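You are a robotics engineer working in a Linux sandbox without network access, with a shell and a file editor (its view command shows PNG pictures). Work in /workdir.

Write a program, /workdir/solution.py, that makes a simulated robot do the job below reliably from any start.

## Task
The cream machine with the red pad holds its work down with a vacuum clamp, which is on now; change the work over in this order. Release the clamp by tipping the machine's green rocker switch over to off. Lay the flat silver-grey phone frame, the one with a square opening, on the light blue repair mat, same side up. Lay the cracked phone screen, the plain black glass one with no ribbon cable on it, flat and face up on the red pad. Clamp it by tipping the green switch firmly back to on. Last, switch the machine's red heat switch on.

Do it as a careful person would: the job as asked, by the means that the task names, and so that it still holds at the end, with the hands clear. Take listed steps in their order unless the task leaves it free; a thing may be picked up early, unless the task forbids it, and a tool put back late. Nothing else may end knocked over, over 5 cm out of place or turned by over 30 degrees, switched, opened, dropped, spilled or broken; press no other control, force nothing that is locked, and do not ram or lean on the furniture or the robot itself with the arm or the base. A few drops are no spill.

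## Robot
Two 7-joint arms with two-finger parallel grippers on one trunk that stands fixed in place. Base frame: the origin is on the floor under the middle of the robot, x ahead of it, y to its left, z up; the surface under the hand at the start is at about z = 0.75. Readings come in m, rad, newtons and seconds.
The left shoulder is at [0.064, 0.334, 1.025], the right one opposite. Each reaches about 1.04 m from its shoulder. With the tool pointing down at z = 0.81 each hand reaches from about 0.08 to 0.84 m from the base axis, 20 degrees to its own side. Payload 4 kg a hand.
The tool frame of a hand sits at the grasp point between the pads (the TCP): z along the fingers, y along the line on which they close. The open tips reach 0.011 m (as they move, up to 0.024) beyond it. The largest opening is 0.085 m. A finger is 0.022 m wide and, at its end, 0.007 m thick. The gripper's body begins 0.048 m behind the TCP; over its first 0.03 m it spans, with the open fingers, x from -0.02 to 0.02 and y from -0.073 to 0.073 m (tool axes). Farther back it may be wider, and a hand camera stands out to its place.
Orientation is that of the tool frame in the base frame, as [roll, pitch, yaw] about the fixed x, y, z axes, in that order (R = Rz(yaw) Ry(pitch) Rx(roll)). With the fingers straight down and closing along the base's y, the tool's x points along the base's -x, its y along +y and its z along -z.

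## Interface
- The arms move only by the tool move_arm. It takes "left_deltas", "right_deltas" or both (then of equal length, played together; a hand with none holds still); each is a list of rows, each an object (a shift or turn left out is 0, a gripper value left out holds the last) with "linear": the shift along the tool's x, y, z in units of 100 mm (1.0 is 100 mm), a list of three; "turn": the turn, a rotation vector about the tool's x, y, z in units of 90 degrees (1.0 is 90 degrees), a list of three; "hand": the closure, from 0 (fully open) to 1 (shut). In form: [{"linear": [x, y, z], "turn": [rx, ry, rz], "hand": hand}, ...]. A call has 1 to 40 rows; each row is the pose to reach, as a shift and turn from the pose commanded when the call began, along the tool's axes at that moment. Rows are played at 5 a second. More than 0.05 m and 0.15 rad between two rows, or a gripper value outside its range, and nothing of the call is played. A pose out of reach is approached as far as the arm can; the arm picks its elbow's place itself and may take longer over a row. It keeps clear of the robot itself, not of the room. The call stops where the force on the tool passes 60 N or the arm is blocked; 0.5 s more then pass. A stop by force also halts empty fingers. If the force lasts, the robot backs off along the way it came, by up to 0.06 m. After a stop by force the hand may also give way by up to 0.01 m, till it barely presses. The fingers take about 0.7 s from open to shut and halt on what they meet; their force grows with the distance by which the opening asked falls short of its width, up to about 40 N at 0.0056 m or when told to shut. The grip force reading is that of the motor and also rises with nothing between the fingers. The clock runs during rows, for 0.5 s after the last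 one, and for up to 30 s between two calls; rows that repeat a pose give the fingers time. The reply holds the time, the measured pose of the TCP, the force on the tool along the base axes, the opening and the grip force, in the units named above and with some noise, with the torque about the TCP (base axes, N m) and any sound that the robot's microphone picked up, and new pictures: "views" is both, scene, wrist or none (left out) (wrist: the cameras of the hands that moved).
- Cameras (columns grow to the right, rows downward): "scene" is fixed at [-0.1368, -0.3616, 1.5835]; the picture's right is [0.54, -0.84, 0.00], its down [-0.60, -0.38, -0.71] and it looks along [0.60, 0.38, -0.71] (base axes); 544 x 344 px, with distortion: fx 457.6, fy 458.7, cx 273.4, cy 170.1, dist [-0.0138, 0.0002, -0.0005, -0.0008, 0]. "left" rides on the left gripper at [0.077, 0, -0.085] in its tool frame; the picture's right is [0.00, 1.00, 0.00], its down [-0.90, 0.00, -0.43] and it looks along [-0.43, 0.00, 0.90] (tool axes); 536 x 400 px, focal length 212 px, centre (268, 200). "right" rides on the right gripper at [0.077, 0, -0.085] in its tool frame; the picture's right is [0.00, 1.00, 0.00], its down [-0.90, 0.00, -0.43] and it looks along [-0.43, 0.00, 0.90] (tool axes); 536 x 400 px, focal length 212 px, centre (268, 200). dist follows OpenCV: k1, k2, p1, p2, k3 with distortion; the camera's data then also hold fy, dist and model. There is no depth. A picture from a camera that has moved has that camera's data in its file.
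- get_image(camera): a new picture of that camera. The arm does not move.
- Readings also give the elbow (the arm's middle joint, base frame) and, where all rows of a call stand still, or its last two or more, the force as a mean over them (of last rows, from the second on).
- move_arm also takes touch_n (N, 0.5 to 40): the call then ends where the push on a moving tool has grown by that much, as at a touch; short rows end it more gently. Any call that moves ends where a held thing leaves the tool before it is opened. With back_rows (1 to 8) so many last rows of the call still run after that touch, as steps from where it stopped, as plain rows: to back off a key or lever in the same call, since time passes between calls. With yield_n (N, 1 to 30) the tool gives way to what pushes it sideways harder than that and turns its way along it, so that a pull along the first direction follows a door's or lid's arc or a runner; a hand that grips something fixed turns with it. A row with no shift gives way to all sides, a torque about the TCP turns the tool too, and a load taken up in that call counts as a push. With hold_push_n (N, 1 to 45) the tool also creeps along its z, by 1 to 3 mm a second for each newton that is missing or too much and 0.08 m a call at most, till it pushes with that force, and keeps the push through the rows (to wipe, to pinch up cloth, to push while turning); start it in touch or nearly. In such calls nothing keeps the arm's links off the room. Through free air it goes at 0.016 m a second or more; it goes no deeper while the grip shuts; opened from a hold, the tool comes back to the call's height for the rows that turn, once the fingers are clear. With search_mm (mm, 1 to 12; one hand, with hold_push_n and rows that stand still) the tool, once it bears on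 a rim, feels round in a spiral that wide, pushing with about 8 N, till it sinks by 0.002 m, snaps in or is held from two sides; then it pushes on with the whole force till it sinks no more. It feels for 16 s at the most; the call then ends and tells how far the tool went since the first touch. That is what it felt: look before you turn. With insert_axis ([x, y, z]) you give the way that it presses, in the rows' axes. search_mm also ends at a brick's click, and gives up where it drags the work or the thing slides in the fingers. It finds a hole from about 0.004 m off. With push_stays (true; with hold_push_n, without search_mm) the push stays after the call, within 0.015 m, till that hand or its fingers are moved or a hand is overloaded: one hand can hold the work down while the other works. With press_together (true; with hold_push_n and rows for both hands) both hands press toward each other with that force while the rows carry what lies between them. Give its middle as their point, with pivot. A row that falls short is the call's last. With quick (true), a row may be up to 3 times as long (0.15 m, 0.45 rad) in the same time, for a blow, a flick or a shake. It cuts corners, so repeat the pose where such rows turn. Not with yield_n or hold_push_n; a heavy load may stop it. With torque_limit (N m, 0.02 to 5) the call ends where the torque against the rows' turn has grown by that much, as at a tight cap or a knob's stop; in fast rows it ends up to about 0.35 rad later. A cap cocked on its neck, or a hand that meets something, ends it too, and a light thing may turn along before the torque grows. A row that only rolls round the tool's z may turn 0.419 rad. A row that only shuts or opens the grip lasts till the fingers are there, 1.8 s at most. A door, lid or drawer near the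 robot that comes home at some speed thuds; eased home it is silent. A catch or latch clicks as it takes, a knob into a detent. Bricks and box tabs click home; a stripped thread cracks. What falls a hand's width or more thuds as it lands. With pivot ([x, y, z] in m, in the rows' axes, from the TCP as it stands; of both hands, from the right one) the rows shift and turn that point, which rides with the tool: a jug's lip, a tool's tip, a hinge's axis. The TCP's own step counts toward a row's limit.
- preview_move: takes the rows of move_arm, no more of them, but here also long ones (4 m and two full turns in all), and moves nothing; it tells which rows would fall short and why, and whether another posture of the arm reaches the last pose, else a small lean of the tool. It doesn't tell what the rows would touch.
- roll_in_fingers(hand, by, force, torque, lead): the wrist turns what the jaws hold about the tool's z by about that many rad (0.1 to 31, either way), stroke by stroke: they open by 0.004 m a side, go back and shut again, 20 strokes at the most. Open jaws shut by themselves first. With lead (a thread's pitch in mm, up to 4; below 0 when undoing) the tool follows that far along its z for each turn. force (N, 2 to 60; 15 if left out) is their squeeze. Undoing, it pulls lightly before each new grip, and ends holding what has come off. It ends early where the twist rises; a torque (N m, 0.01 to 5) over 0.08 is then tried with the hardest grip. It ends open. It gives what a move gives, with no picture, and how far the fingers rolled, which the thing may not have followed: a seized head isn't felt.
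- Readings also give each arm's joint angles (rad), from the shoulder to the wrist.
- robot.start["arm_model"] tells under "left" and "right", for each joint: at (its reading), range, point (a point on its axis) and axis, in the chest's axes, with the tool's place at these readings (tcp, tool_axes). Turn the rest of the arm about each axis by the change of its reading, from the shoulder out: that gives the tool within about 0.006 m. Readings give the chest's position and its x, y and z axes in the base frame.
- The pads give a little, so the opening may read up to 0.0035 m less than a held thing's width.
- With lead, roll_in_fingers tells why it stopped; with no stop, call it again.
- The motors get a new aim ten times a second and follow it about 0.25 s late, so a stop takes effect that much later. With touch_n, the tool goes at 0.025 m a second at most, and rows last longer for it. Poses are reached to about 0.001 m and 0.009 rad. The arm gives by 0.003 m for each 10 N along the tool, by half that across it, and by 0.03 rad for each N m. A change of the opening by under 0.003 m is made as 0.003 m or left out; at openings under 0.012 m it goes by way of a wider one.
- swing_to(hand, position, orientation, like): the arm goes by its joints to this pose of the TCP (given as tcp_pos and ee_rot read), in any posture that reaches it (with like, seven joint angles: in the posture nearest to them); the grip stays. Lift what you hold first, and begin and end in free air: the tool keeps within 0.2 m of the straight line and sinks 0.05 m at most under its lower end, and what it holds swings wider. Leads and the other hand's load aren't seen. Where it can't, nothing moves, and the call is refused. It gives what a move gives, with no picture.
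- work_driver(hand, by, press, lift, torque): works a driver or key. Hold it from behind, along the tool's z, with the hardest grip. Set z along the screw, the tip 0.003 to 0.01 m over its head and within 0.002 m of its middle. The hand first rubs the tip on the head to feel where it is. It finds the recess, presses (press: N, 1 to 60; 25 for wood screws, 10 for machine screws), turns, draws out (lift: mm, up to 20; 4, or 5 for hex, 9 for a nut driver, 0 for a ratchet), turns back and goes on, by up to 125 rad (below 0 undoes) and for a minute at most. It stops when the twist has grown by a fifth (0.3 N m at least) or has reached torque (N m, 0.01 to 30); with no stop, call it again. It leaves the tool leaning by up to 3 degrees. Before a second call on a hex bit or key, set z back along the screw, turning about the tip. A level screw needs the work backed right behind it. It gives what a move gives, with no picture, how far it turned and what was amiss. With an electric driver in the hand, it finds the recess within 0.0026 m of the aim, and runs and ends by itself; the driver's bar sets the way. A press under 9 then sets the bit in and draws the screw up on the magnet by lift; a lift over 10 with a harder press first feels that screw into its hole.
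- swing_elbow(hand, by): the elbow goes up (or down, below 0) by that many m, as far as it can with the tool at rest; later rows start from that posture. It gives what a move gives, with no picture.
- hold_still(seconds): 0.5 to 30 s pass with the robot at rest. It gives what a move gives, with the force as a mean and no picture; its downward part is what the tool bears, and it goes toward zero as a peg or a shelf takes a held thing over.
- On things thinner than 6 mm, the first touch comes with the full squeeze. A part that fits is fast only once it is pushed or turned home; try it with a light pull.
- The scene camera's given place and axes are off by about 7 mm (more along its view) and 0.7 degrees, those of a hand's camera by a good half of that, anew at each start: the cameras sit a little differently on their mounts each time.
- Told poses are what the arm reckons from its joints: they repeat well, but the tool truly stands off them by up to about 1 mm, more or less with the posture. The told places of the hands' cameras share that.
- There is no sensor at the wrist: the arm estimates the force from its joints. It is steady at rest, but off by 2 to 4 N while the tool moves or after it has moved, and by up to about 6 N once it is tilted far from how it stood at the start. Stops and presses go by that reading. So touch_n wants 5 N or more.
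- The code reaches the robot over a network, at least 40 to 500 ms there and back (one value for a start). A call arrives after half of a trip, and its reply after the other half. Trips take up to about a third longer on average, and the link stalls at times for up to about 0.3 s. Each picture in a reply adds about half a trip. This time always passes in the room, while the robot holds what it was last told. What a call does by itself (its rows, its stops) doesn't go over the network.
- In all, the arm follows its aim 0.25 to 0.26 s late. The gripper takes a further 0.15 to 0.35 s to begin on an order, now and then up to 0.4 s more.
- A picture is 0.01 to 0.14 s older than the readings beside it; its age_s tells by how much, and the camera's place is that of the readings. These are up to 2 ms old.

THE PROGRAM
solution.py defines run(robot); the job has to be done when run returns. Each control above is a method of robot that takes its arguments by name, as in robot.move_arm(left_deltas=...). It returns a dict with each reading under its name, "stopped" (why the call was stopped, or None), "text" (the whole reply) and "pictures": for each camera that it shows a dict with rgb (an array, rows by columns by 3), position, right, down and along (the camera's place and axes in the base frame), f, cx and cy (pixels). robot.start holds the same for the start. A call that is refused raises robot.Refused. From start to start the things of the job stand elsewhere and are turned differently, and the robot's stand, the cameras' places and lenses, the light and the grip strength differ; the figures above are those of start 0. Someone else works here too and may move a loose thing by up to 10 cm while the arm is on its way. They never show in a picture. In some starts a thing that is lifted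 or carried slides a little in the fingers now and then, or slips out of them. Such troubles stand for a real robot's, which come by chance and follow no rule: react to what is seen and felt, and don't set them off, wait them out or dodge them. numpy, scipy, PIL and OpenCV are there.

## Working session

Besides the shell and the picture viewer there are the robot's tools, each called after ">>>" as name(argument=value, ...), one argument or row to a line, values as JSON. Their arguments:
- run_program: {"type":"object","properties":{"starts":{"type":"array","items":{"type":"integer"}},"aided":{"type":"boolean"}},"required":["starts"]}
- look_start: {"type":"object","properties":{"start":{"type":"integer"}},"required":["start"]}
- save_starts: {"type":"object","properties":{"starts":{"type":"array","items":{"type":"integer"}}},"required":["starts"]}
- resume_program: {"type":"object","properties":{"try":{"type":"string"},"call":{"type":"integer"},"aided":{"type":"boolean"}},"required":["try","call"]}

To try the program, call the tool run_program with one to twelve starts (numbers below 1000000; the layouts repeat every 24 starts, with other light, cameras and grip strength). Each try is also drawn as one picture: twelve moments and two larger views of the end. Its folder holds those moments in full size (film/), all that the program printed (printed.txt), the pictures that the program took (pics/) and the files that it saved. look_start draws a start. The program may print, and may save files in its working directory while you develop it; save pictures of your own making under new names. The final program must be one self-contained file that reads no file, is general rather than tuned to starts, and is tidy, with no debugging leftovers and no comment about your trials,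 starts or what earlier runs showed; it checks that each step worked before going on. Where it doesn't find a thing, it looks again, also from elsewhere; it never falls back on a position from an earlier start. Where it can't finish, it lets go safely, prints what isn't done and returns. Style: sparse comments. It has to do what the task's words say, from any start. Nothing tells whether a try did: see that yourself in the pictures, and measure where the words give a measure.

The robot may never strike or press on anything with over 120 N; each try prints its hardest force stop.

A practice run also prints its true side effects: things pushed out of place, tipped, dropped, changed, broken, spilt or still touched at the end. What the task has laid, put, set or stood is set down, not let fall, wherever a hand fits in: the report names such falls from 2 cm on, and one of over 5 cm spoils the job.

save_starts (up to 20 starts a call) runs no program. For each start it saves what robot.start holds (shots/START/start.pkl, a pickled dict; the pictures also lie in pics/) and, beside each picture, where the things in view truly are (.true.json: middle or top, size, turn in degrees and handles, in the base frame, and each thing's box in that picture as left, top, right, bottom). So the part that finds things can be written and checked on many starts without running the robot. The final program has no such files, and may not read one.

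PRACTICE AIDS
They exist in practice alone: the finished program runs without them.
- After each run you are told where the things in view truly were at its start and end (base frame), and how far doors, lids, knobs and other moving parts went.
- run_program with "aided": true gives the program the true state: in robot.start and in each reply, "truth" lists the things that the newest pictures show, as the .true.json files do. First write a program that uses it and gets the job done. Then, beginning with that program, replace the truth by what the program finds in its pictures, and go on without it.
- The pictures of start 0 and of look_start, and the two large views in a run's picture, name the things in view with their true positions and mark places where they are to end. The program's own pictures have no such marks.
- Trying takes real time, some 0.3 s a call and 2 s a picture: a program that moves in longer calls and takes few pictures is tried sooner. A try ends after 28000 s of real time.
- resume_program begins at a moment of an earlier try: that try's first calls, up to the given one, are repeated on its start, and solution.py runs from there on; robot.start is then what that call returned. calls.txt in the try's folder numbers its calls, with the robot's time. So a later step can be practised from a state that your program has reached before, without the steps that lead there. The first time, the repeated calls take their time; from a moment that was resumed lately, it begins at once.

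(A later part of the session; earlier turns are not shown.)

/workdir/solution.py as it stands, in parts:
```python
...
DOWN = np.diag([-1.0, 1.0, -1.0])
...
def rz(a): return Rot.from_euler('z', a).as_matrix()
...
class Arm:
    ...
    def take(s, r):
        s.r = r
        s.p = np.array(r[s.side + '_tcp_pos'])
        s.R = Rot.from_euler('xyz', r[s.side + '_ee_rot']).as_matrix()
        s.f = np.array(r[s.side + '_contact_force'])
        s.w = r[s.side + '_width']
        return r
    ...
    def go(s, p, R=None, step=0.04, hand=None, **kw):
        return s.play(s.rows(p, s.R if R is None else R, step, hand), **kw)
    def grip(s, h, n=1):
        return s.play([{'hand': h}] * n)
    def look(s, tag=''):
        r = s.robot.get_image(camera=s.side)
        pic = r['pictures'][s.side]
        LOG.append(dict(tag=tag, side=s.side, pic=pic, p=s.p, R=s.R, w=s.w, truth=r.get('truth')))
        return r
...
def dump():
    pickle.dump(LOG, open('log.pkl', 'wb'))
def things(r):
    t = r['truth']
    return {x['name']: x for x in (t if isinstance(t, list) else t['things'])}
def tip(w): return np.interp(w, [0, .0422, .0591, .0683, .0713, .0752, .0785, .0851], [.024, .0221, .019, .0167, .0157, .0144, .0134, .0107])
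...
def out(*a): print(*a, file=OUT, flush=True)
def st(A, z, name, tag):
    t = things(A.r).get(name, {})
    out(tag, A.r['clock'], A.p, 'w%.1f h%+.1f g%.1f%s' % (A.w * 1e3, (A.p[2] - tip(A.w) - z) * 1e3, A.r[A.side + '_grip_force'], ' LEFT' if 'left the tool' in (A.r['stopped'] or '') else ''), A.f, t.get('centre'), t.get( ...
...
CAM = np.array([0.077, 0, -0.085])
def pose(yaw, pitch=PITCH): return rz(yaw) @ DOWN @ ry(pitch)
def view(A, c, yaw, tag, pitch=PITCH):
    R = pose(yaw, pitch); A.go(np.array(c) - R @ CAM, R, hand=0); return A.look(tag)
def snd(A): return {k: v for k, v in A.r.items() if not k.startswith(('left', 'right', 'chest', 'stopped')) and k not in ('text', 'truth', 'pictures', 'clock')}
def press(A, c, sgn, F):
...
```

```bash
cd /workdir && cp solution.py dev/aided1.py && python - <<'EOF'
s=open('solution.py').read()
i=s.index('def snd(A)')
s=s[:i]+'''def q(A): return np.round(A.r[A.side + '_joint angles'], 2)
def press(A, c, sgn, F):
    U = pose(-np.pi, 0)
    p = np.array([c[0] + sgn * 0.0165, c[1], 0.87])
    A.go(p, U, hand=1); A.go(p - [0, 0, 0.022], U)
    A.go(p - [0, 0, 0.04], U, step=0.001, touch_n=F); out('pressed', A.p, A.f, q(A))
    A.go(p, U)
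    r = view(A, [c[0] + 0.04, c[1] - 0.05, 1.02], -np.pi / 2, 'switch'); T = things(r); out(T['vacuum switch']['now'], T['heat switch']['now'])
def lost(A, name):
    if 'left the tool' in (A.r['stopped'] or '') or A.w < 0.069:
        out('LOST', A.r['text']); A.look('lost'); st(A, 0.75, name, 'lost'); return True
def move(A, name, z, to, zc):
  for attempt in range(3):
    t = things(A.r)[name]; c = np.array(t['centre']); yaw = np.radians(t['yaw'] % 180 - 180); z = t['foot_top_z'][0] if attempt else z
    out('at', name, t['centre'], t['yaw'], t['tilt'], t['foot_top_z'])
    t = things(view(A, [c[0], c[1], max(z + 0.19, 1.0 if attempt else 0)], yaw, name[:7]))[name]
    out('at', name, t['centre'], t['yaw'], t['tilt'], t['foot_top_z'])
    if t['tilt'] > 4 or z < 0.74: raise RuntimeError('tilted')
    c = np.array(t['centre']); yaw = np.radians(t['yaw'] % 180 - 180)
    R = pose(yaw); k = np.array([-0.011, 0, tip(0.073)]); g = np.array([c[0], c[1], z]) - R @ k
    A.go(g + [0, 0, 0.012], R); t = things(A.look('hover'))[name]
    if np.linalg.norm(t['centre'] - c) > 0.003: out('MOVED', t); A.go(g + [0, 0, 0.06], R); A.look('moved'); A.grip(0); continue
    A.go(g - [0, 0, 0.01], R, step=0.001, touch_n=5); st(A, z, name, 'touch'); out(q(A))
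    A.go([g[0], g[1], A.p[2] + 0.0025], R); A.grip(1 - 0.066 / 0.085); st(A, z, name, 'grip')
    A.go(g + [0, 0, zc - z], R, step=0.02); A.look('held'); st(A, z, name, 'lift')
    if lost(A, name): A.go(A.p + [0, 0, 0.06], R); A.look('after'); A.grip(0); continue
    R = pose(-np.pi / 2); g = np.array(to) - R @ k
    A.go(g + [0, 0, zc - to[2]], R); A.look('carry'); st(A, z, name, 'carry')
    if lost(A, name): A.go(A.p + [0, 0, 0.06], R); A.look('after'); A.grip(0); continue
    A.go(g + [0, 0, 0.008], R, step=0.02); A.look('held low')
    A.go(g - [0, 0, 0.01], R, step=0.001, touch_n=5); st(A, to[2], name, 'down'); out(q(A))
    A.grip(0); view(A, [to[0], to[1], to[2] + 0.19], -np.pi / 2, 'placed')
    return
def run(robot):
    L, R = Arm(robot, 'left'), Arm(robot, 'right')
    try:
        L.go([0.33, 0.52, 1.15], rz(0.8) @ DOWN); out(L.p, q(L)); L.look('left')
        Rs = pose(-np.pi / 2)
        R.take(robot.swing_to(hand='right', position=list(np.array([0.42, -0.1, 1.2]) - Rs @ CAM), orientation=list(Rot.from_matrix(Rs).as_euler('xyz')), like=[0, 0.3, -0.2, 1.3, 0, 1.6, 1.3]))
        out(R.p, q(R), R.r['stopped'])
        T = things(R.look('survey'))
        pad = np.array(T['separator pad']['top']); mat = np.array(T['silicone repair mat']['centre'])
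        view(R, pad + [-0.04, 0, 0.22], -0.5, 'c1'); out(q(R))
        view(R, pad + [-0.04, 0.05, 0.15], -2.0, 'c2', 0); out(q(R))
        view(R, pad + [-0.04, 0.0, 0.19], -3.6, 'c3'); out(q(R))
        view(R, pad + [-0.06, 0, 0.19], -np.pi / 2, 'c4'); out(q(R))
        press(R, T['vacuum switch']['centre'], -1, 10)
        view(R, [mat[0] - 0.03, mat[1], 1.03], -np.pi / 2, 'mat'); R.grip(0)
        move(R, 'cracked phone screen', 0.753, mat + [-0.105, 0.125, 0], 0.765)
        view(R, [mat[0] - 0.03, mat[1], 1.03], -np.pi / 2, 'mat')
        view(R, pad + [0, 0, 0.22], -np.pi / 2, 'pad'); R.grip(0)
        move(R, 'phone midframe', 0.83, mat + [-0.105, -0.043, 0], 0.845)
        view(R, [mat[0] - 0.03, mat[1], 1.03], -np.pi / 2, 'mat'); R.grip(0)
        move(R, 'cracked phone screen', 0.753, pad, 0.845)
        press(R, T['vacuum switch']['centre'], 1, 10)
        press(R, T['heat switch']['centre'], 1, 10)
    finally:
        dump()
'''
open('solution.py','w').write(s)
EOF
```

```text
(no output)
```

>>> run_program(
  starts=[3,4,5,6,7,16],
  aided=true,
)

```text
start 3: the program ran to its end; ended at 134 s after 92 calls; force stops 0; side effects: none; picture: runs/019_start3/film.png
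truly, at the start (base frame, m): vacuum switch middle [0.4, -0.155, 0.811], turned to 9.0 degrees (shut -9.0, open 9.0); phone midframe middle [0.514, -0.236, 0.832], turned -73.0 degrees; silicone repair mat middle [0.497, 0.201, 0.753], turned -90.0 degrees; cracked phone screen middle [0.397, 0.263, 0.754], turned -93.0 degrees; separator pad top [0.5, -0.205, 0.83], turned -90.0 degrees; heat switch middle [0.4, -0.125, 0.811], turned to -9.0 degrees (shut -9.0, open 9.0); temperature dial middle [0.399, -0.275, 0.818], turned to 0.0 degrees (shut 0.0, open 270.0); heated screen separator middle [0.462, -0.205, 0.79], turned -90.0 degrees; curing box lid middle [0.504, -0.5, 0.804], turned to -0.0 degrees (shut 0.0, open 105.0); uv curing box middle [0.476, -0.5, 0.773], turned -90.0 degrees; cleaning brush middle [0.508, 0.126, 0.761], turned 45.0 degrees; tweezer leaf middle [0.439, 0.071, 0.757], turned to -0.0 degrees (shut 0.0, open 3.0); black tweezers middle [0.437, 0.068, 0.754], turned -132.0 degrees; cross precision screwdriver middle [0.487, 0.06, 0.759], turned 26.0 degrees; nylon pry stick middle [0.502, 0.09, 0.754], turned 26.0 degrees; steel probe middle [0.498, 0.076, 0.755], turned 18.0 degrees
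truly, at the end (base frame, m): vacuum switch middle [0.4, -0.155, 0.811], turned to 9.0 degrees (shut -9.0, open 9.0); phone midframe middle [0.392, 0.159, 0.754], turned -90.0 degrees; silicone repair mat middle [0.497, 0.201, 0.753], turned -90.0 degrees; cracked phone screen middle [0.5, -0.205, 0.831], turned -90.0 degrees; separator pad top [0.5, -0.205, 0.83], turned -90.0 degrees; heat switch middle [0.4, -0.125, 0.811], turned to 9.0 degrees (shut -9.0, open 9.0); temperature dial middle [0.399, -0.275, 0.818], turned to 0.0 degrees (shut 0.0, open 270.0); heated screen separator middle [0.462, -0.205, 0.79], turned -90.0 degrees; flat precision screwdriver middle [0.605, -0.072, 0.755], turned 3.0 degrees; star precision screwdriver middle [0.6, -0.045, 0.755], turned -6.0 degrees; heated screen separator cord middle [0.661, -0.195, 0.76]; flux syringe middle [0.48, 0.033, 0.759], turned 26.0 degrees; small glue tube middle [0.427, 0.042, 0.757], turned -142.0 degrees; cross precision screwdriver middle [0.487, 0.06, 0.759], turned 26.0 degrees; flux brush middle [0.502, 0.056, 0.756], turned 26.0 degrees; tweezer leaf middle [0.439, 0.071, 0.757], turned to -0.0 degrees (shut 0.0, open 3.0)
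truly, parts that move: vacuum switch turns from -9 (shut) to 9 (open) degrees: 9 at the start, -9 to 9 on the way, 9 at the end; heat switch turns from -9 (shut) to 9 (open) degrees: -9 at the start, -9 to 9 on the way, 9 at the end; temperature dial turns from 0 (shut) to 270 (open) degrees: 0 at the start, 0 to 0 on the way, 0 at the end; curing box lid turns from 0 (shut) to 105 (open) degrees: -0 at the start, -0 to -0 on the way, -0 at the end; tweezer leaf turns from 0 (shut) to 3 (open) degrees: -0 at the start, -0 to -0 on the way, -0 at the end; curing start button slides from 0 (shut) to 3 (open) mm: -0 at the start, -0 to -0 on the way, -0 at the end; microscope head slides from 0 (shut) to 30 (open) mm: 30 at the start, 30 to 30 on the way, 30 at the end; focus knob turns from 0 (shut) to 270 (open) degrees: 269.8 at the start, 269.8 to 269.8 on the way, 269.8 at the end

start 4: the program crashed; ended at 116 s after 80 calls; force stops 0; side effects: none; picture: runs/019_start4/film.png
truly, at the start (base frame, m): vacuum switch middle [0.3, -0.205, 0.811], turned to 9.0 degrees (shut -9.0, open 9.0); phone midframe middle [0.424, -0.229, 0.832], turned -92.0 degrees; silicone repair mat middle [0.397, 0.151, 0.753], turned -90.0 degrees; cracked phone screen middle [0.297, 0.213, 0.754], turned -93.0 degrees; separator pad top [0.4, -0.255, 0.83], turned -90.0 degrees; heat switch middle [0.3, -0.175, 0.811], turned to -9.0 degrees (shut -9.0, open 9.0); glass cleaner spray trigger middle [0.69, -0.125, 0.93], turned to -0.0 degrees (shut 0.0, open 20.0); glass cleaner spray middle [0.66, -0.12, 0.862], turned 170.0 degrees; test button middle [0.599, 0.015, 0.77], slid to -0.0 (shut 0.0, open 0.003); phone circuit board middle [0.52, 0.084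, 0.754], turned -88.0 degrees; battery tester middle [0.634, 0.045, 0.759], turned -90.0 degrees; phone circuit board middle [0.476, 0.076, 0.754], turned -92.0 degrees; star precision screwdriver middle [0.5, -0.095, 0.755], turned -6.0 degrees; phone battery middle [0.65, -0.04, 0.752], turned 2.0 degrees; temperature dial middle [0.299, -0.325, 0.818], turned to 0.0 degrees (shut 0.0, open 270.0); cleaning brush middle [0.408, 0.076, 0.761], turned 45.0 degrees
truly, at the end (base frame, m): vacuum switch middle [0.3, -0.205, 0.811], turned to -9.0 degrees (shut -9.0, open 9.0); phone midframe middle [0.293, 0.109, 0.754], turned -90.0 degrees; silicone repair mat middle [0.397, 0.151, 0.753], turned -90.0 degrees; cracked phone screen middle [0.364, -0.115, 0.802], turned -79.0 degrees; separator pad top [0.4, -0.255, 0.83], turned -90.0 degrees; heat switch middle [0.3, -0.175, 0.811], turned to -9.0 degrees (shut -9.0, open 9.0); heated screen separator middle [0.362, -0.255, 0.79], turned -90.0 degrees; flat precision screwdriver middle [0.505, -0.122, 0.755], turned 3.0 degrees; star precision screwdriver middle [0.5, -0.095, 0.755], turned -6.0 degrees; flux syringe middle [0.38, -0.017, 0.759], turned 26.0 degrees; small glue tube middle [0.327, -0.008, 0.757], turned -142.0 degrees; cross precision screwdriver middle [0.387, 0.01, 0.759], turned 26.0 degrees; flux brush middle [0.402, 0.006, 0.756], turned 26.0 degrees; temperature dial middle [0.299, -0.325, 0.818], turned to 0.0 degrees (shut 0.0, open 270.0); tweezer leaf middle [0.339, 0.021, 0.757], turned to -0.0 degrees (shut 0.0, open 3.0); steel probe middle [0.398, 0.026, 0.755], turned 18.0 degrees
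truly, parts that move: vacuum switch turns from -9 (shut) to 9 (open) degrees: 9 at the start, -9 to 9 on the way, -9 at the end; heat switch turns from -9 (shut) to 9 (open) degrees: -9 at the start, -9 to -9 on the way, -9 at the end; glass cleaner spray trigger turns from 0 (shut) to 20 (open) degrees: -0 at the start, -0 to -0 on the way, -0 at the end; test button slides from 0 (shut) to 3 (open) mm: -0 at the start, -0 to -0 on the way, -0 at the end; temperature dial turns from 0 (shut) to 270 (open) degrees: 0 at the start, 0 to 0 on the way, 0 at the end; flip phone lid turns from 0 (shut) to 160 (open) degrees: -0 at the start, -0 to -0 on the way, -0 at the end; focus knob turns from 0 (shut) to 270 (open) degrees: 269.8 at the start, 269.8 to 269.8 on the way, 269.8 at the end; microscope head slides from 0 (shut) to 30 (open) mm: 30 at the start, 30 to 30 on the way, 30 at the end
Traceback (most recent call last):
  File "solution.py", line 111, in run
    move(R, 'cracked phone screen', 0.753, pad, 0.845)
    ~~~~^^^^^^^^^^^^^^^^^^^^^^^^^^^^^^^^^^^^^^^^^^^^^^
  File "solution.py", line 75, in move
    if t['tilt'] > 4 or z < 0.74: raise RuntimeError('tilted')
                                  ^^^^^^^^^^^^^^^^^^^^^^^^^^^^
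RuntimeError: tilted

start 5: the program ran to its end; ended at 139 s after 92 calls; force stops 0; side effects: none; picture: runs/019_start5/film.png
truly, at the start (base frame, m): vacuum switch middle [0.3, -0.205, 0.811], turned to 9.0 degrees (shut -9.0, open 9.0); phone midframe middle [0.38, -0.257, 0.832], turned 87.0 degrees; silicone repair mat middle [0.397, 0.151, 0.753], turned -90.0 degrees; cracked phone screen middle [0.297, 0.213, 0.754], turned -93.0 degrees; separator pad top [0.4, -0.255, 0.83], turned -90.0 degrees; heat switch middle [0.3, -0.175, 0.811], turned to -9.0 degrees (shut -9.0, open 9.0); glass cleaner spray trigger middle [0.69, -0.125, 0.93], turned to -0.0 degrees (shut 0.0, open 20.0); curing box lid middle [0.404, -0.55, 0.804], turned to -0.0 degrees (shut 0.0, open 105.0); temperature dial middle [0.299, -0.325, 0.818], turned to 0.0 degrees (shut 0.0, open 270.0); uv curing box middle [0.376, -0.55, 0.773], turned -90.0 degrees; glass cleaner spray middle [0.66, -0.12, 0.862], turned 170.0 degrees; heated screen separator middle [0.362, -0.255, 0.79], turned -90.0 degrees; test button middle [0.599, 0.015, 0.77], slid to -0.0 (shut 0.0, open 0.003); phone circuit board middle [0.52, 0.084, 0.754], turned -88.0 degrees; battery tester middle [0.634, 0.045, 0.759], turned -90.0 degrees; phone circuit board middle [0.476, 0.076, 0.754], turned -92.0 degrees
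truly, at the end (base frame, m): vacuum switch middle [0.3, -0.205, 0.811], turned to 9.0 degrees (shut -9.0, open 9.0); phone midframe middle [0.293, 0.109, 0.754], turned 91.0 degrees; silicone repair mat middle [0.397, 0.151, 0.753], turned -90.0 degrees; cracked phone screen middle [0.401, -0.255, 0.831], turned -90.0 degrees; separator pad top [0.4, -0.255, 0.83], turned -90.0 degrees; heat switch middle [0.3, -0.175, 0.811], turned to 9.0 degrees (shut -9.0, open 9.0); temperature dial middle [0.299, -0.325, 0.818], turned to 0.0 degrees (shut 0.0, open 270.0); heated screen separator middle [0.362, -0.255, 0.79], turned -90.0 degrees; flat precision screwdriver middle [0.505, -0.122, 0.755], turned 3.0 degrees; star precision screwdriver middle [0.5, -0.095, 0.755], turned -6.0 degrees; heated screen separator cord middle [0.561, -0.245, 0.76]; flux syringe middle [0.38, -0.017, 0.759], turned 26.0 degrees; small glue tube middle [0.327, -0.008, 0.757], turned -142.0 degrees; cross precision screwdriver middle [0.387, 0.01, 0.759], turned 26.0 degrees; flux brush middle [0.402, 0.006, 0.756], turned 26.0 degrees; tweezer leaf middle [0.339, 0.021, 0.757], turned to -0.0 degrees (shut 0.0, open 3.0)
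truly, parts that move: vacuum switch turns from -9 (shut) to 9 (open) degrees: 9 at the start, -9 to 9 on the way, 9 at the end; heat switch turns from -9 (shut) to 9 (open) degrees: -9 at the start, -9 to 9 on the way, 9 at the end; glass cleaner spray trigger turns from 0 (shut) to 20 (open) degrees: -0 at the start, -0 to -0 on the way, -0 at the end; curing box lid turns from 0 (shut) to 105 (open) degrees: -0 at the start, -0 to -0 on the way, -0 at the end; temperature dial turns from 0 (shut) to 270 (open) degrees: 0 at the start, 0 to 0 on the way, 0 at the end; test button slides from 0 (shut) to 3 (open) mm: -0 at the start, -0 to -0 on the way, -0 at the end; curing start button slides from 0 (shut) to 3 (open) mm: -0 at the start, -0 to -0 on the way, -0 at the end; focus knob turns from 0 (shut) to 270 (open) degrees: 269.8 at the start, 269.8 to 269.8 on the way, 269.8 at the end

start 6: the program ran to its end; ended at 161 s after 107 calls; force stops 0; side effects: none; picture: runs/019_start6/film.png
truly, at the start (base frame, m): vacuum switch middle [0.35, -0.155, 0.811], turned to 9.0 degrees (shut -9.0, open 9.0); phone midframe middle [0.472, -0.214, 0.832], turned -88.0 degrees; silicone repair mat middle [0.447, 0.201, 0.753], turned -90.0 degrees; cracked phone screen middle [0.347, 0.263, 0.754], turned -93.0 degrees; separator pad top [0.45, -0.205, 0.83], turned -90.0 degrees; heat switch middle [0.35, -0.125, 0.811], turned to -9.0 degrees (shut -9.0, open 9.0); temperature dial middle [0.349, -0.275, 0.818], turned to 0.0 degrees (shut 0.0, open 270.0); heated screen separator middle [0.412, -0.205, 0.79], turned -90.0 degrees; tweezer leaf middle [0.389, 0.071, 0.757], turned to -0.0 degrees (shut 0.0, open 3.0); black tweezers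 middle [0.387, 0.068, 0.754], turned -132.0 degrees; small glue tube middle [0.377, 0.042, 0.757], turned -142.0 degrees; cross precision screwdriver middle [0.437, 0.06, 0.759], turned 26.0 degrees; cleaning brush middle [0.458, 0.126, 0.761], turned 45.0 degrees; flux syringe middle [0.43, 0.033, 0.759], turned 26.0 degrees; steel probe middle [0.448, 0.076, 0.755], turned 18.0 degrees; nylon pry stick middle [0.452, 0.09, 0.754], turned 26.0 degrees
truly, at the end (base frame, m): vacuum switch middle [0.35, -0.155, 0.811], turned to 9.0 degrees (shut -9.0, open 9.0); phone midframe middle [0.343, 0.159, 0.754], turned -90.0 degrees; silicone repair mat middle [0.447, 0.201, 0.753], turned -90.0 degrees; cracked phone screen middle [0.452, -0.206, 0.831], turned -90.0 degrees; separator pad top [0.45, -0.205, 0.83], turned -90.0 degrees; heat switch middle [0.35, -0.125, 0.811], turned to 9.0 degrees (shut -9.0, open 9.0); temperature dial middle [0.349, -0.275, 0.818], turned to 0.0 degrees (shut 0.0, open 270.0); heated screen separator middle [0.412, -0.205, 0.79], turned -90.0 degrees; flat precision screwdriver middle [0.555, -0.072, 0.755], turned 3.0 degrees; star precision screwdriver middle [0.55, -0.045, 0.755], turned -6.0 degrees; heated screen separator cord middle [0.611, -0.195, 0.76]; flux syringe middle [0.43, 0.033, 0.759], turned 26.0 degrees; small glue tube middle [0.377, 0.042, 0.757], turned -142.0 degrees; cross precision screwdriver middle [0.437, 0.06, 0.759], turned 26.0 degrees; flux brush middle [0.452, 0.056, 0.756], turned 26.0 degrees; curing box lid middle [0.454, -0.5, 0.804], turned to -0.0 degrees (shut 0.0, open 105.0)
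truly, parts that move: vacuum switch turns from -9 (shut) to 9 (open) degrees: 9 at the start, -9 to 9 on the way, 9 at the end; heat switch turns from -9 (shut) to 9 (open) degrees: -9 at the start, -9 to 9 on the way, 9 at the end; temperature dial turns from 0 (shut) to 270 (open) degrees: 0 at the start, 0 to 0 on the way, 0 at the end; tweezer leaf turns from 0 (shut) to 3 (open) degrees: -0 at the start, -0 to -0 on the way, -0 at the end; microscope head slides from 0 (shut) to 30 (open) mm: 30 at the start, 30 to 30 on the way, 30 at the end; curing box lid turns from 0 (shut) to 105 (open) degrees: -0 at the start, -0 to -0 on the way, -0 at the end; focus knob turns from 0 (shut) to 270 (open) degrees: 269.8 at the start, 269.8 to 269.8 on the way, 269.8 at the end; glass cleaner spray trigger turns from 0 (shut) to 20 (open) degrees: -0 at the start, -0 to -0 on the way, -0 at the end

start 7: the program ran to its end; ended at 130 s after 92 calls; force stops 0; side effects: none; picture: runs/019_start7/film.png
truly, at the start (base frame, m): vacuum switch middle [0.35, -0.155, 0.811], turned to 9.0 degrees (shut -9.0, open 9.0); phone midframe middle [0.464, -0.239, 0.832], turned -105.0 degrees; silicone repair mat middle [0.447, 0.201, 0.753], turned -90.0 degrees; cracked phone screen middle [0.347, 0.263, 0.754], turned -93.0 degrees; separator pad top [0.45, -0.205, 0.83], turned -90.0 degrees; heat switch middle [0.35, -0.125, 0.811], turned to -9.0 degrees (shut -9.0, open 9.0); temperature dial middle [0.349, -0.275, 0.818], turned to 0.0 degrees (shut 0.0, open 270.0); cleaning brush middle [0.458, 0.126, 0.761], turned 45.0 degrees; nylon pry stick middle [0.452, 0.09, 0.754], turned 26.0 degrees; steel probe middle [0.448, 0.076, 0.755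], turned 18.0 degrees; cross precision screwdriver middle [0.437, 0.06, 0.759], turned 26.0 degrees; flux brush middle [0.452, 0.056, 0.756], turned 26.0 degrees; tweezer leaf middle [0.389, 0.071, 0.757], turned to -0.0 degrees (shut 0.0, open 3.0); flux syringe middle [0.43, 0.033, 0.759], turned 26.0 degrees; black tweezers middle [0.387, 0.068, 0.754], turned -132.0 degrees; phone circuit board middle [0.526, 0.126, 0.754], turned -92.0 degrees
truly, at the end (base frame, m): vacuum switch middle [0.35, -0.155, 0.811], turned to 9.0 degrees (shut -9.0, open 9.0); phone midframe middle [0.341, 0.158, 0.754], turned -90.0 degrees; silicone repair mat middle [0.447, 0.201, 0.753], turned -90.0 degrees; cracked phone screen middle [0.451, -0.204, 0.831], turned -90.0 degrees; separator pad top [0.45, -0.205, 0.83], turned -90.0 degrees; heat switch middle [0.35, -0.125, 0.811], turned to 9.0 degrees (shut -9.0, open 9.0); temperature dial middle [0.349, -0.275, 0.818], turned to 0.0 degrees (shut 0.0, open 270.0); heated screen separator middle [0.412, -0.205, 0.79], turned -90.0 degrees; flat precision screwdriver middle [0.555, -0.072, 0.755], turned 3.0 degrees; star precision screwdriver middle [0.55, -0.045, 0.755], turned -6.0 degrees; heated screen separator cord middle [0.611, -0.195, 0.76]; flux syringe middle [0.43, 0.033, 0.759], turned 26.0 degrees; small glue tube middle [0.377, 0.042, 0.757], turned -142.0 degrees; cross precision screwdriver middle [0.437, 0.06, 0.759], turned 26.0 degrees; flux brush middle [0.452, 0.056, 0.756], turned 26.0 degrees; curing box lid middle [0.454, -0.5, 0.804], turned to -0.0 degrees (shut 0.0, open 105.0)
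truly, parts that move: vacuum switch turns from -9 (shut) to 9 (open) degrees: 9 at the start, -9 to 9 on the way, 9 at the end; heat switch turns from -9 (shut) to 9 (open) degrees: -9 at the start, -9 to 9 on the way, 9 at the end; temperature dial turns from 0 (shut) to 270 (open) degrees: 0 at the start, 0 to 0 on the way, 0 at the end; tweezer leaf turns from 0 (shut) to 3 (open) degrees: -0 at the start, -0 to -0 on the way, -0 at the end; curing box lid turns from 0 (shut) to 105 (open) degrees: -0 at the start, -0 to -0 on the way, -0 at the end; glass cleaner spray trigger turns from 0 (shut) to 20 (open) degrees: -0 at the start, -0 to -0 on the way, -0 at the end; focus knob turns from 0 (shut) to 270 (open) degrees: 269.8 at the start, 269.8 to 269.8 on the way, 269.8 at the end; microscope head slides from 0 (shut) to 30 (open) mm: 30 at the start, 30 to 30 on the way, 30 at the end

start 16: the program ran to its end; ended at 143 s after 92 calls; force stops 0; side effects: none; picture: runs/019_start16/film.png
truly, at the start (base frame, m): vacuum switch middle [0.35, -0.205, 0.811], turned to 9.0 degrees (shut -9.0, open 9.0); phone midframe middle [0.479, -0.292, 0.832], turned 90.0 degrees; silicone repair mat middle [0.447, 0.152, 0.753], turned -90.0 degrees; cracked phone screen middle [0.347, 0.213, 0.754], turned -93.0 degrees; separator pad top [0.45, -0.255, 0.83], turned -90.0 degrees; heat switch middle [0.35, -0.175, 0.811], turned to -9.0 degrees (shut -9.0, open 9.0); temperature dial middle [0.349, -0.325, 0.818], turned to 0.0 degrees (shut 0.0, open 270.0); heated screen separator middle [0.412, -0.255, 0.79], turned -90.0 degrees; curing box lid middle [0.454, -0.55, 0.804], turned to -0.0 degrees (shut 0.0, open 105.0); uv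 curing box middle [0.426, -0.55, 0.773], turned -90.0 degrees; cleaning brush middle [0.458, 0.076, 0.761], turned 45.0 degrees; flux syringe middle [0.43, -0.017, 0.759], turned 26.0 degrees; cross precision screwdriver middle [0.437, 0.01, 0.759], turned 26.0 degrees; flux brush middle [0.452, 0.006, 0.756], turned 26.0 degrees; steel probe middle [0.448, 0.026, 0.755], turned 18.0 degrees; nylon pry stick middle [0.452, 0.04, 0.754], turned 26.0 degrees
truly, at the end (base frame, m): vacuum switch middle [0.35, -0.205, 0.811], turned to 9.0 degrees (shut -9.0, open 9.0); phone midframe middle [0.341, 0.111, 0.754], turned 90.0 degrees; silicone repair mat middle [0.447, 0.152, 0.753], turned -90.0 degrees; cracked phone screen middle [0.449, -0.254, 0.831], turned -90.0 degrees; separator pad top [0.45, -0.255, 0.83], turned -90.0 degrees; heat switch middle [0.35, -0.175, 0.811], turned to 9.0 degrees (shut -9.0, open 9.0); temperature dial middle [0.349, -0.325, 0.818], turned to 0.0 degrees (shut 0.0, open 270.0); heated screen separator middle [0.413, -0.255, 0.79], turned -90.0 degrees; flat precision screwdriver middle [0.555, -0.122, 0.755], turned 3.0 degrees; star precision screwdriver middle [0.55, -0.095, 0.755], turned -6.0 degrees; heated screen separator cord middle [0.611, -0.245, 0.76]; flux syringe middle [0.43, -0.017, 0.759], turned 26.0 degrees; small glue tube middle [0.377, -0.008, 0.757], turned -142.0 degrees; cross precision screwdriver middle [0.437, 0.01, 0.759], turned 26.0 degrees; flux brush middle [0.452, 0.006, 0.756], turned 26.0 degrees; curing box lid middle [0.454, -0.55, 0.804], turned to -0.0 degrees (shut 0.0, open 105.0)
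truly, parts that move: vacuum switch turns from -9 (shut) to 9 (open) degrees: 9 at the start, -9 to 9 on the way, 9 at the end; heat switch turns from -9 (shut) to 9 (open) degrees: -9 at the start, -9 to 9 on the way, 9 at the end; temperature dial turns from 0 (shut) to 270 (open) degrees: 0 at the start, 0 to 0 on the way, 0 at the end; curing box lid turns from 0 (shut) to 105 (open) degrees: -0 at the start, -0 to -0 on the way, -0 at the end; curing start button slides from 0 (shut) to 3 (open) mm: -0 at the start, -0 to -0 on the way, -0 at the end; microscope head slides from 0 (shut) to 30 (open) mm: 30 at the start, 30 to 30 on the way, 30 at the end; focus knob turns from 0 (shut) to 270 (open) degrees: 269.8 at the start, 269.8 to 269.8 on the way, 269.8 at the end; tweezer leaf turns from 0 (shut) to 3 (open) degrees: -0 at the start, -0 to -0 on the way, -0 at the end
```

```bash
cd /workdir; cat runs/019_start4/out.txt | cut -c1-220 | grep -v '^left_\|^chest'; echo; cat runs/019_start6/out.txt | cut -c1-220| grep -v '^left_\|^chest' | tail -n +8; for s in 3 5 7 16; do echo $s; grep -h 'LOST\|MOVED\|^carry\|^lift' runs/019_start$s/out.txt | cut -c1-160; done
```

```text
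[0.3303 0.5203 1.1499] [-0.47  0.04  0.15  1.49 -0.    1.62  2.96]
[ 0.4197 -0.1327  1.09  ] [-0.24  0.17 -0.49  1.65 -0.37  1.25  1.44] None
[-0.4   0.54 -0.57  1.7   0.01  1.34  2.48]
[-0.04  0.17 -0.27  2.26  0.08  0.72  0.84]
[ 0.44  0.08 -0.35  2.44  0.82  0.64 -1.92]
[-1.02  0.25 -1.71  2.53  1.13  0.57 -1.62]
pressed [ 0.2834 -0.2048  0.8382] [-0.4 -0.3 -0.5] [-0.38  0.61 -1.23  2.38  0.91  0.76 -1.53]
-9.0 -9.0
at cracked phone screen [0.297, 0.213, 0.754] -93.0 0 [0.753, 0.755]
at cracked phone screen [0.297, 0.213, 0.754] -93.0 0 [0.753, 0.755]
touch 47.5 [0.2972 0.2167 0.7668] w84.8 h+3.0 g0.1 [-2.  -2.4  0.9] [0.297, 0.213, 0.754] -93.0 0
[ 0.43  1.25 -1.2   1.74  1.59  0.8  -0.7 ]
grip 50.9 [0.2972 0.2162 0.7712] w72.5 h+2.9 g19.7 [ 1.  -3.3  5.4] [0.297, 0.213, 0.754] -93.0 0
lift 51.8 [0.2959 0.2161 0.7801] w72.5 h+11.8 g19.5 [-0.4 -1.3 -2.7] [0.296, 0.213, 0.763] -93.0 0
carry 53.8 [0.2938 0.2798 0.7838] w72.5 h+15.5 g19.1 [-0.5 -1.7 -1.7] [0.294, 0.277, 0.767] -91.0 0
down 58.4 [0.292  0.2797 0.7718] w72.5 h+3.5 g19.2 [-1.  -1.2  0. ] [0.292, 0.277, 0.755] -90.0 0
[ 0.54  1.3  -1.22  1.52  1.48  0.85 -0.51]
at phone midframe [0.424, -0.229, 0.832] -92.0 0 [0.83, 0.833]
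at phone midframe [0.424, -0.229, 0.832] -92.0 0 [0.83, 0.833]
touch 75.5 [ 0.4244 -0.2255  0.8445] w85.3 h+3.8 g0.1 [-0.2 -2.   0.5] [0.424, -0.229, 0.832] -92.0 0
[-0.87  1.39 -1.72  2.08  1.2   1.18  0.33]
grip 78.1 [ 0.424  -0.2266  0.8486] w74.0 h+3.8 g31.5 [-0.7 -1.6  1.9] [0.424, -0.229, 0.832] -91.0 0
lift 79.1 [ 0.4242 -0.225   0.8617] w74.0 h+16.9 g31.5 [-0.5 -1.9 -1.1] [0.425, -0.228, 0.845] -92.0 0
carry 82.2 [0.2928 0.1122 0.8646] w74.0 h+19.8 g31.7 [-1.2 -1.6 -0.1] [0.293, 0.11, 0.848] -90.0 0
down 87.5 [0.2923 0.1113 0.7712] w74.0 h+3.4 g31.6 [0.2 0.6 0.4] [0.293, 0.109, 0.754] -90.0 0
[ 0.18  1.28 -1.32  2.04  1.73  0.87 -0.75]
at cracked phone screen [0.292, 0.277, 0.755] -90.0 0 [0.753, 0.756]
at cracked phone screen [0.292, 0.277, 0.755] -90.0 0 [0.753, 0.756]
touch 102.7 [0.2924 0.2804 0.7666] w85.3 h+2.9 g0.3 [-0.7 -1.4  0.2] [0.292, 0.277, 0.755] -90.0 0
[ 0.53  1.34 -1.27  1.52  1.54  0.89 -0.52]
grip 106.2 [0.29   0.2813 0.7712] w72.5 h+2.9 g18.8 [-1.7 -2.   3.6] [0.29, 0.278, 0.755] -90.0 1
lift 107.8 [0.2927 0.2793 0.8611] w72.5 h+92.8 g18.7 [-1.1 -1.8 -2.2] [0.293, 0.276, 0.844] -90.0 1
carry 111.1 [ 0.3836 -0.1746  0.8629] w65.5 h+92.5 g0.1 LEFT [-0.6 -1.1 -0.9] [0.366, -0.113, 0.807] -81.0 29
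LOST clock: 111.1
right_tcp_pos: [0.3836, -0.1746, 0.8629]
right_ee_rot: [-3.138, -0.451, 1.567]
right_contact_force: [-0.6, -1.1, -0.9]
right_torque: [0.29, -0.02, 0.07]
right_width: 0.0655
right_grip_force: 0.1
right_joint angles: [-0.778, 1.278, -1.712, 2.176, 1.169, 1.073, 0.18]
right_elbow: [0.3369, -0.62, 1.1519]
right joints allow a turn about the tool's z of: [5.236, -3.142]
stopped in row 13 (right hand): the held thing left the tool; the commanded pose is now the measured one
lost 111.1 [ 0.3836 -0.1746  0.8629] w65.5 h+95.5 g0.1 LEFT [-0.6 -1.1 -0.9] [0.366, -0.113, 0.807] -81.0 29
at cracked phone screen [0.364, -0.115, 0.802] -79.0 35 [0.752, 0.852]
at cracked phone screen [0.364, -0.115, 0.802] -79.0 35 [0.752, 0.852]

-9.0 -9.0
at cracked phone screen [0.347, 0.263, 0.754] -93.0 0 [0.753, 0.755]
at cracked phone screen [0.347, 0.263, 0.754] -93.0 0 [0.753, 0.755]
touch 51.9 [0.3472 0.267  0.7669] w85.1 h+3.2 g0.7 [-0.7 -0.7  0.5] [0.347, 0.263, 0.754] -93.0 0
[ 0.89  0.93 -0.23  1.49 -0.09  0.34  0.6 ]
grip 54.2 [0.3473 0.2662 0.7719] w72.4 h+3.6 g29.1 [-1.6 -2.1  1.9] [0.347, 0.264, 0.754] -93.0 0
lift 55.1 [0.3474 0.2658 0.7807] w72.4 h+12.4 g29.1 [-0.3 -1.  -0.9] [0.347, 0.263, 0.763] -93.0 1
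carry 57.1 [0.3426 0.3293 0.7845] w72.4 h+16.2 g29.5 [-0.9 -2.  -1.5] [0.343, 0.327, 0.767] -90.0 0
down 61.8 [0.341  0.3293 0.7724] w72.4 h+4.1 g29.7 [-1.1 -1.  -0.2] [0.341, 0.327, 0.755] -90.0 1
[ 0.97  1.02 -0.22  1.25 -0.07  0.49  0.58]
at phone midframe [0.472, -0.214, 0.832] -88.0 0 [0.83, 0.833]
at phone midframe [0.472, -0.214, 0.832] -88.0 0 [0.83, 0.833]
touch 79.3 [ 0.4723 -0.2107  0.8449] w85.1 h+4.2 g0.4 [-0.6 -0.6 -0.6] [0.472, -0.214, 0.832] -88.0 0
[-0.4   0.65 -0.53  1.91 -0.22  0.66  1.74]
grip 82.1 [ 0.4722 -0.2111  0.849 ] w73.9 h+4.2 g37.3 [-0.4 -0.9  2.7] [0.473, -0.214, 0.832] -88.0 0
lift 83.0 [ 0.4715 -0.2105  0.8615] w73.9 h+16.7 g36.8 [ 0.  -0.8 -1.7] [0.472, -0.213, 0.844] -88.0 1
carry 85.0 [ 0.4101 -0.0316  0.8635] w66.0 h+16.2 g0.0 LEFT [-1.4 -0.7 -0.6] [0.44, -0.121, 0.832] -87.0 0
LOST clock: 85.0
right_tcp_pos: [0.4101, -0.0316, 0.8635]
right_ee_rot: [-3.141, -0.44, 1.589]
right_contact_force: [-1.4, -0.7, -0.6]
right_torque: [0.18, -0.27, 0.16]
right_width: 0.066
right_grip_force: 0.0
right_joint angles: [0.066, 0.564, -0.522, 1.986, -0.272, 0.459, 1.33]
right_elbow: [0.282, -0.3222, 1.382]
right joints allow a turn about the tool's z of: [5.236, -3.142]
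stopped in row 5 (right hand): the held thing left the tool; the commanded pose is now the measured one
lost 85.0 [ 0.4101 -0.0316  0.8635] w66.0 h+96.2 g0.0 LEFT [-1.4 -0.7 -0.6] [0.44, -0.121, 0.832] -87.0 0
at phone midframe [0.44, -0.121, 0.832] -87.0 0 [0.83, 0.833]
at phone midframe [0.44, -0.121, 0.832] -87.0 0 [0.83, 0.833]
touch 95.8 [ 0.4396 -0.1177  0.8447] w84.7 h+3.8 g0.4 [-1.  -1.5  1.8] [0.44, -0.121, 0.832] -87.0 0
[-0.19  0.62 -0.55  1.99 -0.25  0.52  1.58]
grip 98.7 [ 0.4415 -0.1184  0.8489] w73.9 h+4.1 g37.2 [-0.2 -1.7  3.4] [0.442, -0.121, 0.832] -88.0 0
lift 99.5 [ 0.4376 -0.1172  0.8613] w73.9 h+16.5 g37.0 [-0.1 -1.  -3.1] [0.438, -0.12, 0.844] -87.0 0
carry 102.0 [0.3431 0.1622 0.8618] w73.9 h+17.0 g36.1 [-0.5 -1.5 -1.6] [0.343, 0.16, 0.845] -91.0 0
down 107.3 [0.3423 0.1612 0.7714] w73.9 h+3.6 g36.5 [-0.9  0.1 -0.8] [0.343, 0.159, 0.754] -90.0 0
[ 0.67  0.83 -0.34  1.82 -0.2   0.19  0.9 ]
at cracked phone screen [0.341, 0.327, 0.755] -90.0 0 [0.753, 0.756]
at cracked phone screen [0.341, 0.327, 0.755] -90.0 0 [0.753, 0.756]
touch 120.5 [0.3415 0.3298 0.7671] w85.1 h+3.4 g0.1 [-0.5 -2.2  0. ] [0.341, 0.327, 0.755] -90.0 0
[ 0.98  1.02 -0.19  1.26 -0.11  0.48  0.61]
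grip 123.3 [0.3406 0.3309 0.7716] w72.4 h+3.3 g36.9 [-1.9 -2.3  2.6] [0.341, 0.327, 0.754] -90.0 1
lift 125.0 [0.341  0.3297 0.861 ] w72.4 h+92.7 g36.2 [ 0.6 -1.5 -1.6] [0.341, 0.326, 0.844] -90.0 0
carry 128.7 [ 0.4515 -0.2009  0.862 ] w72.4 h+93.7 g35.9 [-0.1 -1.1 -1.9] [0.452, -0.205, 0.845] -90.0 1
down 132.9 [ 0.4496 -0.2015  0.8496] w72.4 h+4.3 g23.9 [ 0.8 -0.6  0.5] [0.45, -0.205, 0.831] -90.0 0
[-0.47  0.63 -0.65  2.   -0.14  0.58  1.61]
pressed [ 0.3664 -0.155   0.8382] [-0.1  0.2  1.5] [ 0.56  0.43  0.06  2.11 -0.04  0.6  -0.48]
9.0 -9.0
pressed [ 0.3658 -0.1246  0.8384] [-0.7 -1.4  0.5] [ 0.67  0.45  0.1   2.07 -0.08  0.62 -0.51]
9.0 9.0
3
lift 46.6 [0.3977 0.2659 0.7814] w72.3 h+13.0 g22.0 [-0.7 -0.7 -1.8] [0.398, 0.263, 0.764] -93.0 1
carry 48.5 [0.3917 0.3296 0.7841] w72.3 h+15.7 g22.8 [-1.3 -1.2 -2. ] [0.392, 0.326, 0.766] -90.0 0
lift 73.3 [ 0.513  -0.2323  0.8613] w73.9 h+16.5 g32.8 [ 0.  -1.2 -2.1] [0.514, -0.235, 0.844] -73.0 0
carry 76.3 [0.3931 0.162  0.8631] w73.9 h+18.3 g33.6 [-1.5 -0.5 -1.5] [0.393, 0.16, 0.846] -90.0 1
lift 99.1 [0.3914 0.3293 0.8607] w72.3 h+92.3 g22.6 [-2.2 -0.1 -2.6] [0.391, 0.327, 0.844] -90.0 0
carry 102.7 [ 0.5022 -0.2011  0.8628] w72.3 h+94.4 g22.5 [-1.3  0.6 -1.5] [0.503, -0.204, 0.846] -90.0 1
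5
lift 56.4 [0.2973 0.2167 0.7812] w72.4 h+12.9 g14.7 [-0.7 -1.9 -1.7] [0.297, 0.214, 0.763] -93.0 0
carry 57.6 [0.2914 0.2795 0.7829] w72.4 h+14.6 g14.3 [-1.2 -1.3 -0.7] [0.291, 0.276, 0.765] -90.0 1
lift 79.3 [ 0.3796 -0.2533  0.8621] w74.0 h+17.3 g19.5 [-2.  -1.7 -2.9] [0.379, -0.256, 0.845] 87.0 1
carry 82.2 [0.2901 0.1113 0.8626] w74.0 h+17.8 g19.1 [-0.2 -2.3 -0.6] [0.29, 0.109, 0.846] 91.0 1
lift 104.5 [0.2952 0.281  0.8613] w72.4 h+93.0 g13.3 [-1.5  0.5 -2.3] [0.295, 0.278, 0.844] -90.0 0
carry 108.2 [ 0.4006 -0.2517  0.8656] w72.4 h+97.3 g14.0 [-0.1 -1.1 -0.4] [0.401, -0.255, 0.848] -89.0 0
7
lift 48.3 [0.3476 0.2651 0.7808] w72.5 h+12.5 g24.1 [ 1.7  0.  -1.9] [0.347, 0.262, 0.762] -93.0 0
carry 49.6 [0.3417 0.3298 0.7831] w72.5 h+14.8 g24.8 [ 1.9  0.5 -0.3] [0.341, 0.327, 0.765] -90.0 0
lift 71.3 [ 0.4652 -0.2354  0.8617] w74.0 h+16.9 g36.7 [ 2.5  0.  -1.3] [0.464, -0.238, 0.844] -105.0 0
carry 74.2 [0.3423 0.1621 0.8637] w74.0 h+18.9 g36.9 [ 3.4 -1.9 -1.9] [0.342, 0.159, 0.846] -90.0 0
lift 96.7 [0.3419 0.3286 0.8611] w72.5 h+92.8 g25.5 [ 2.5 -1.2 -2.5] [0.342, 0.326, 0.843] -90.0 0
carry 100.2 [ 0.4482 -0.2016  0.8616] w72.5 h+93.3 g24.1 [ 2.1 -0.4 -2.9] [0.448, -0.204, 0.844] -90.0 1
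16
lift 59.0 [0.3471 0.216  0.7811] w72.4 h+12.8 g22.4 [ 0.1  0.8 -0.4] [0.347, 0.213, 0.762] -93.0 0
carry 60.3 [0.3419 0.2802 0.7825] w72.4 h+14.2 g22.4 [-0.4 -1.4 -0.8] [0.342, 0.277, 0.763] -90.0 1
lift 83.8 [ 0.4797 -0.2875  0.8615] w74.1 h+16.7 g36.3 [-0.1  0.  -1.6] [0.478, -0.289, 0.843] 90.0 0
carry 87.5 [0.3416 0.1117 0.8639] w74.1 h+19.1 g36.2 [-0.6  0.5 -1.2] [0.341, 0.109, 0.845] 90.0 0
lift 109.5 [0.3412 0.2816 0.8617] w72.4 h+93.4 g28.4 [ 0.  -0.8 -1.6] [0.342, 0.278, 0.843] -90.0 0
carry 113.1 [ 0.4515 -0.252   0.8642] w72.4 h+95.9 g28.8 [-0.3  1.5 -1.2] [0.45, -0.255, 0.846] -90.0 0
```

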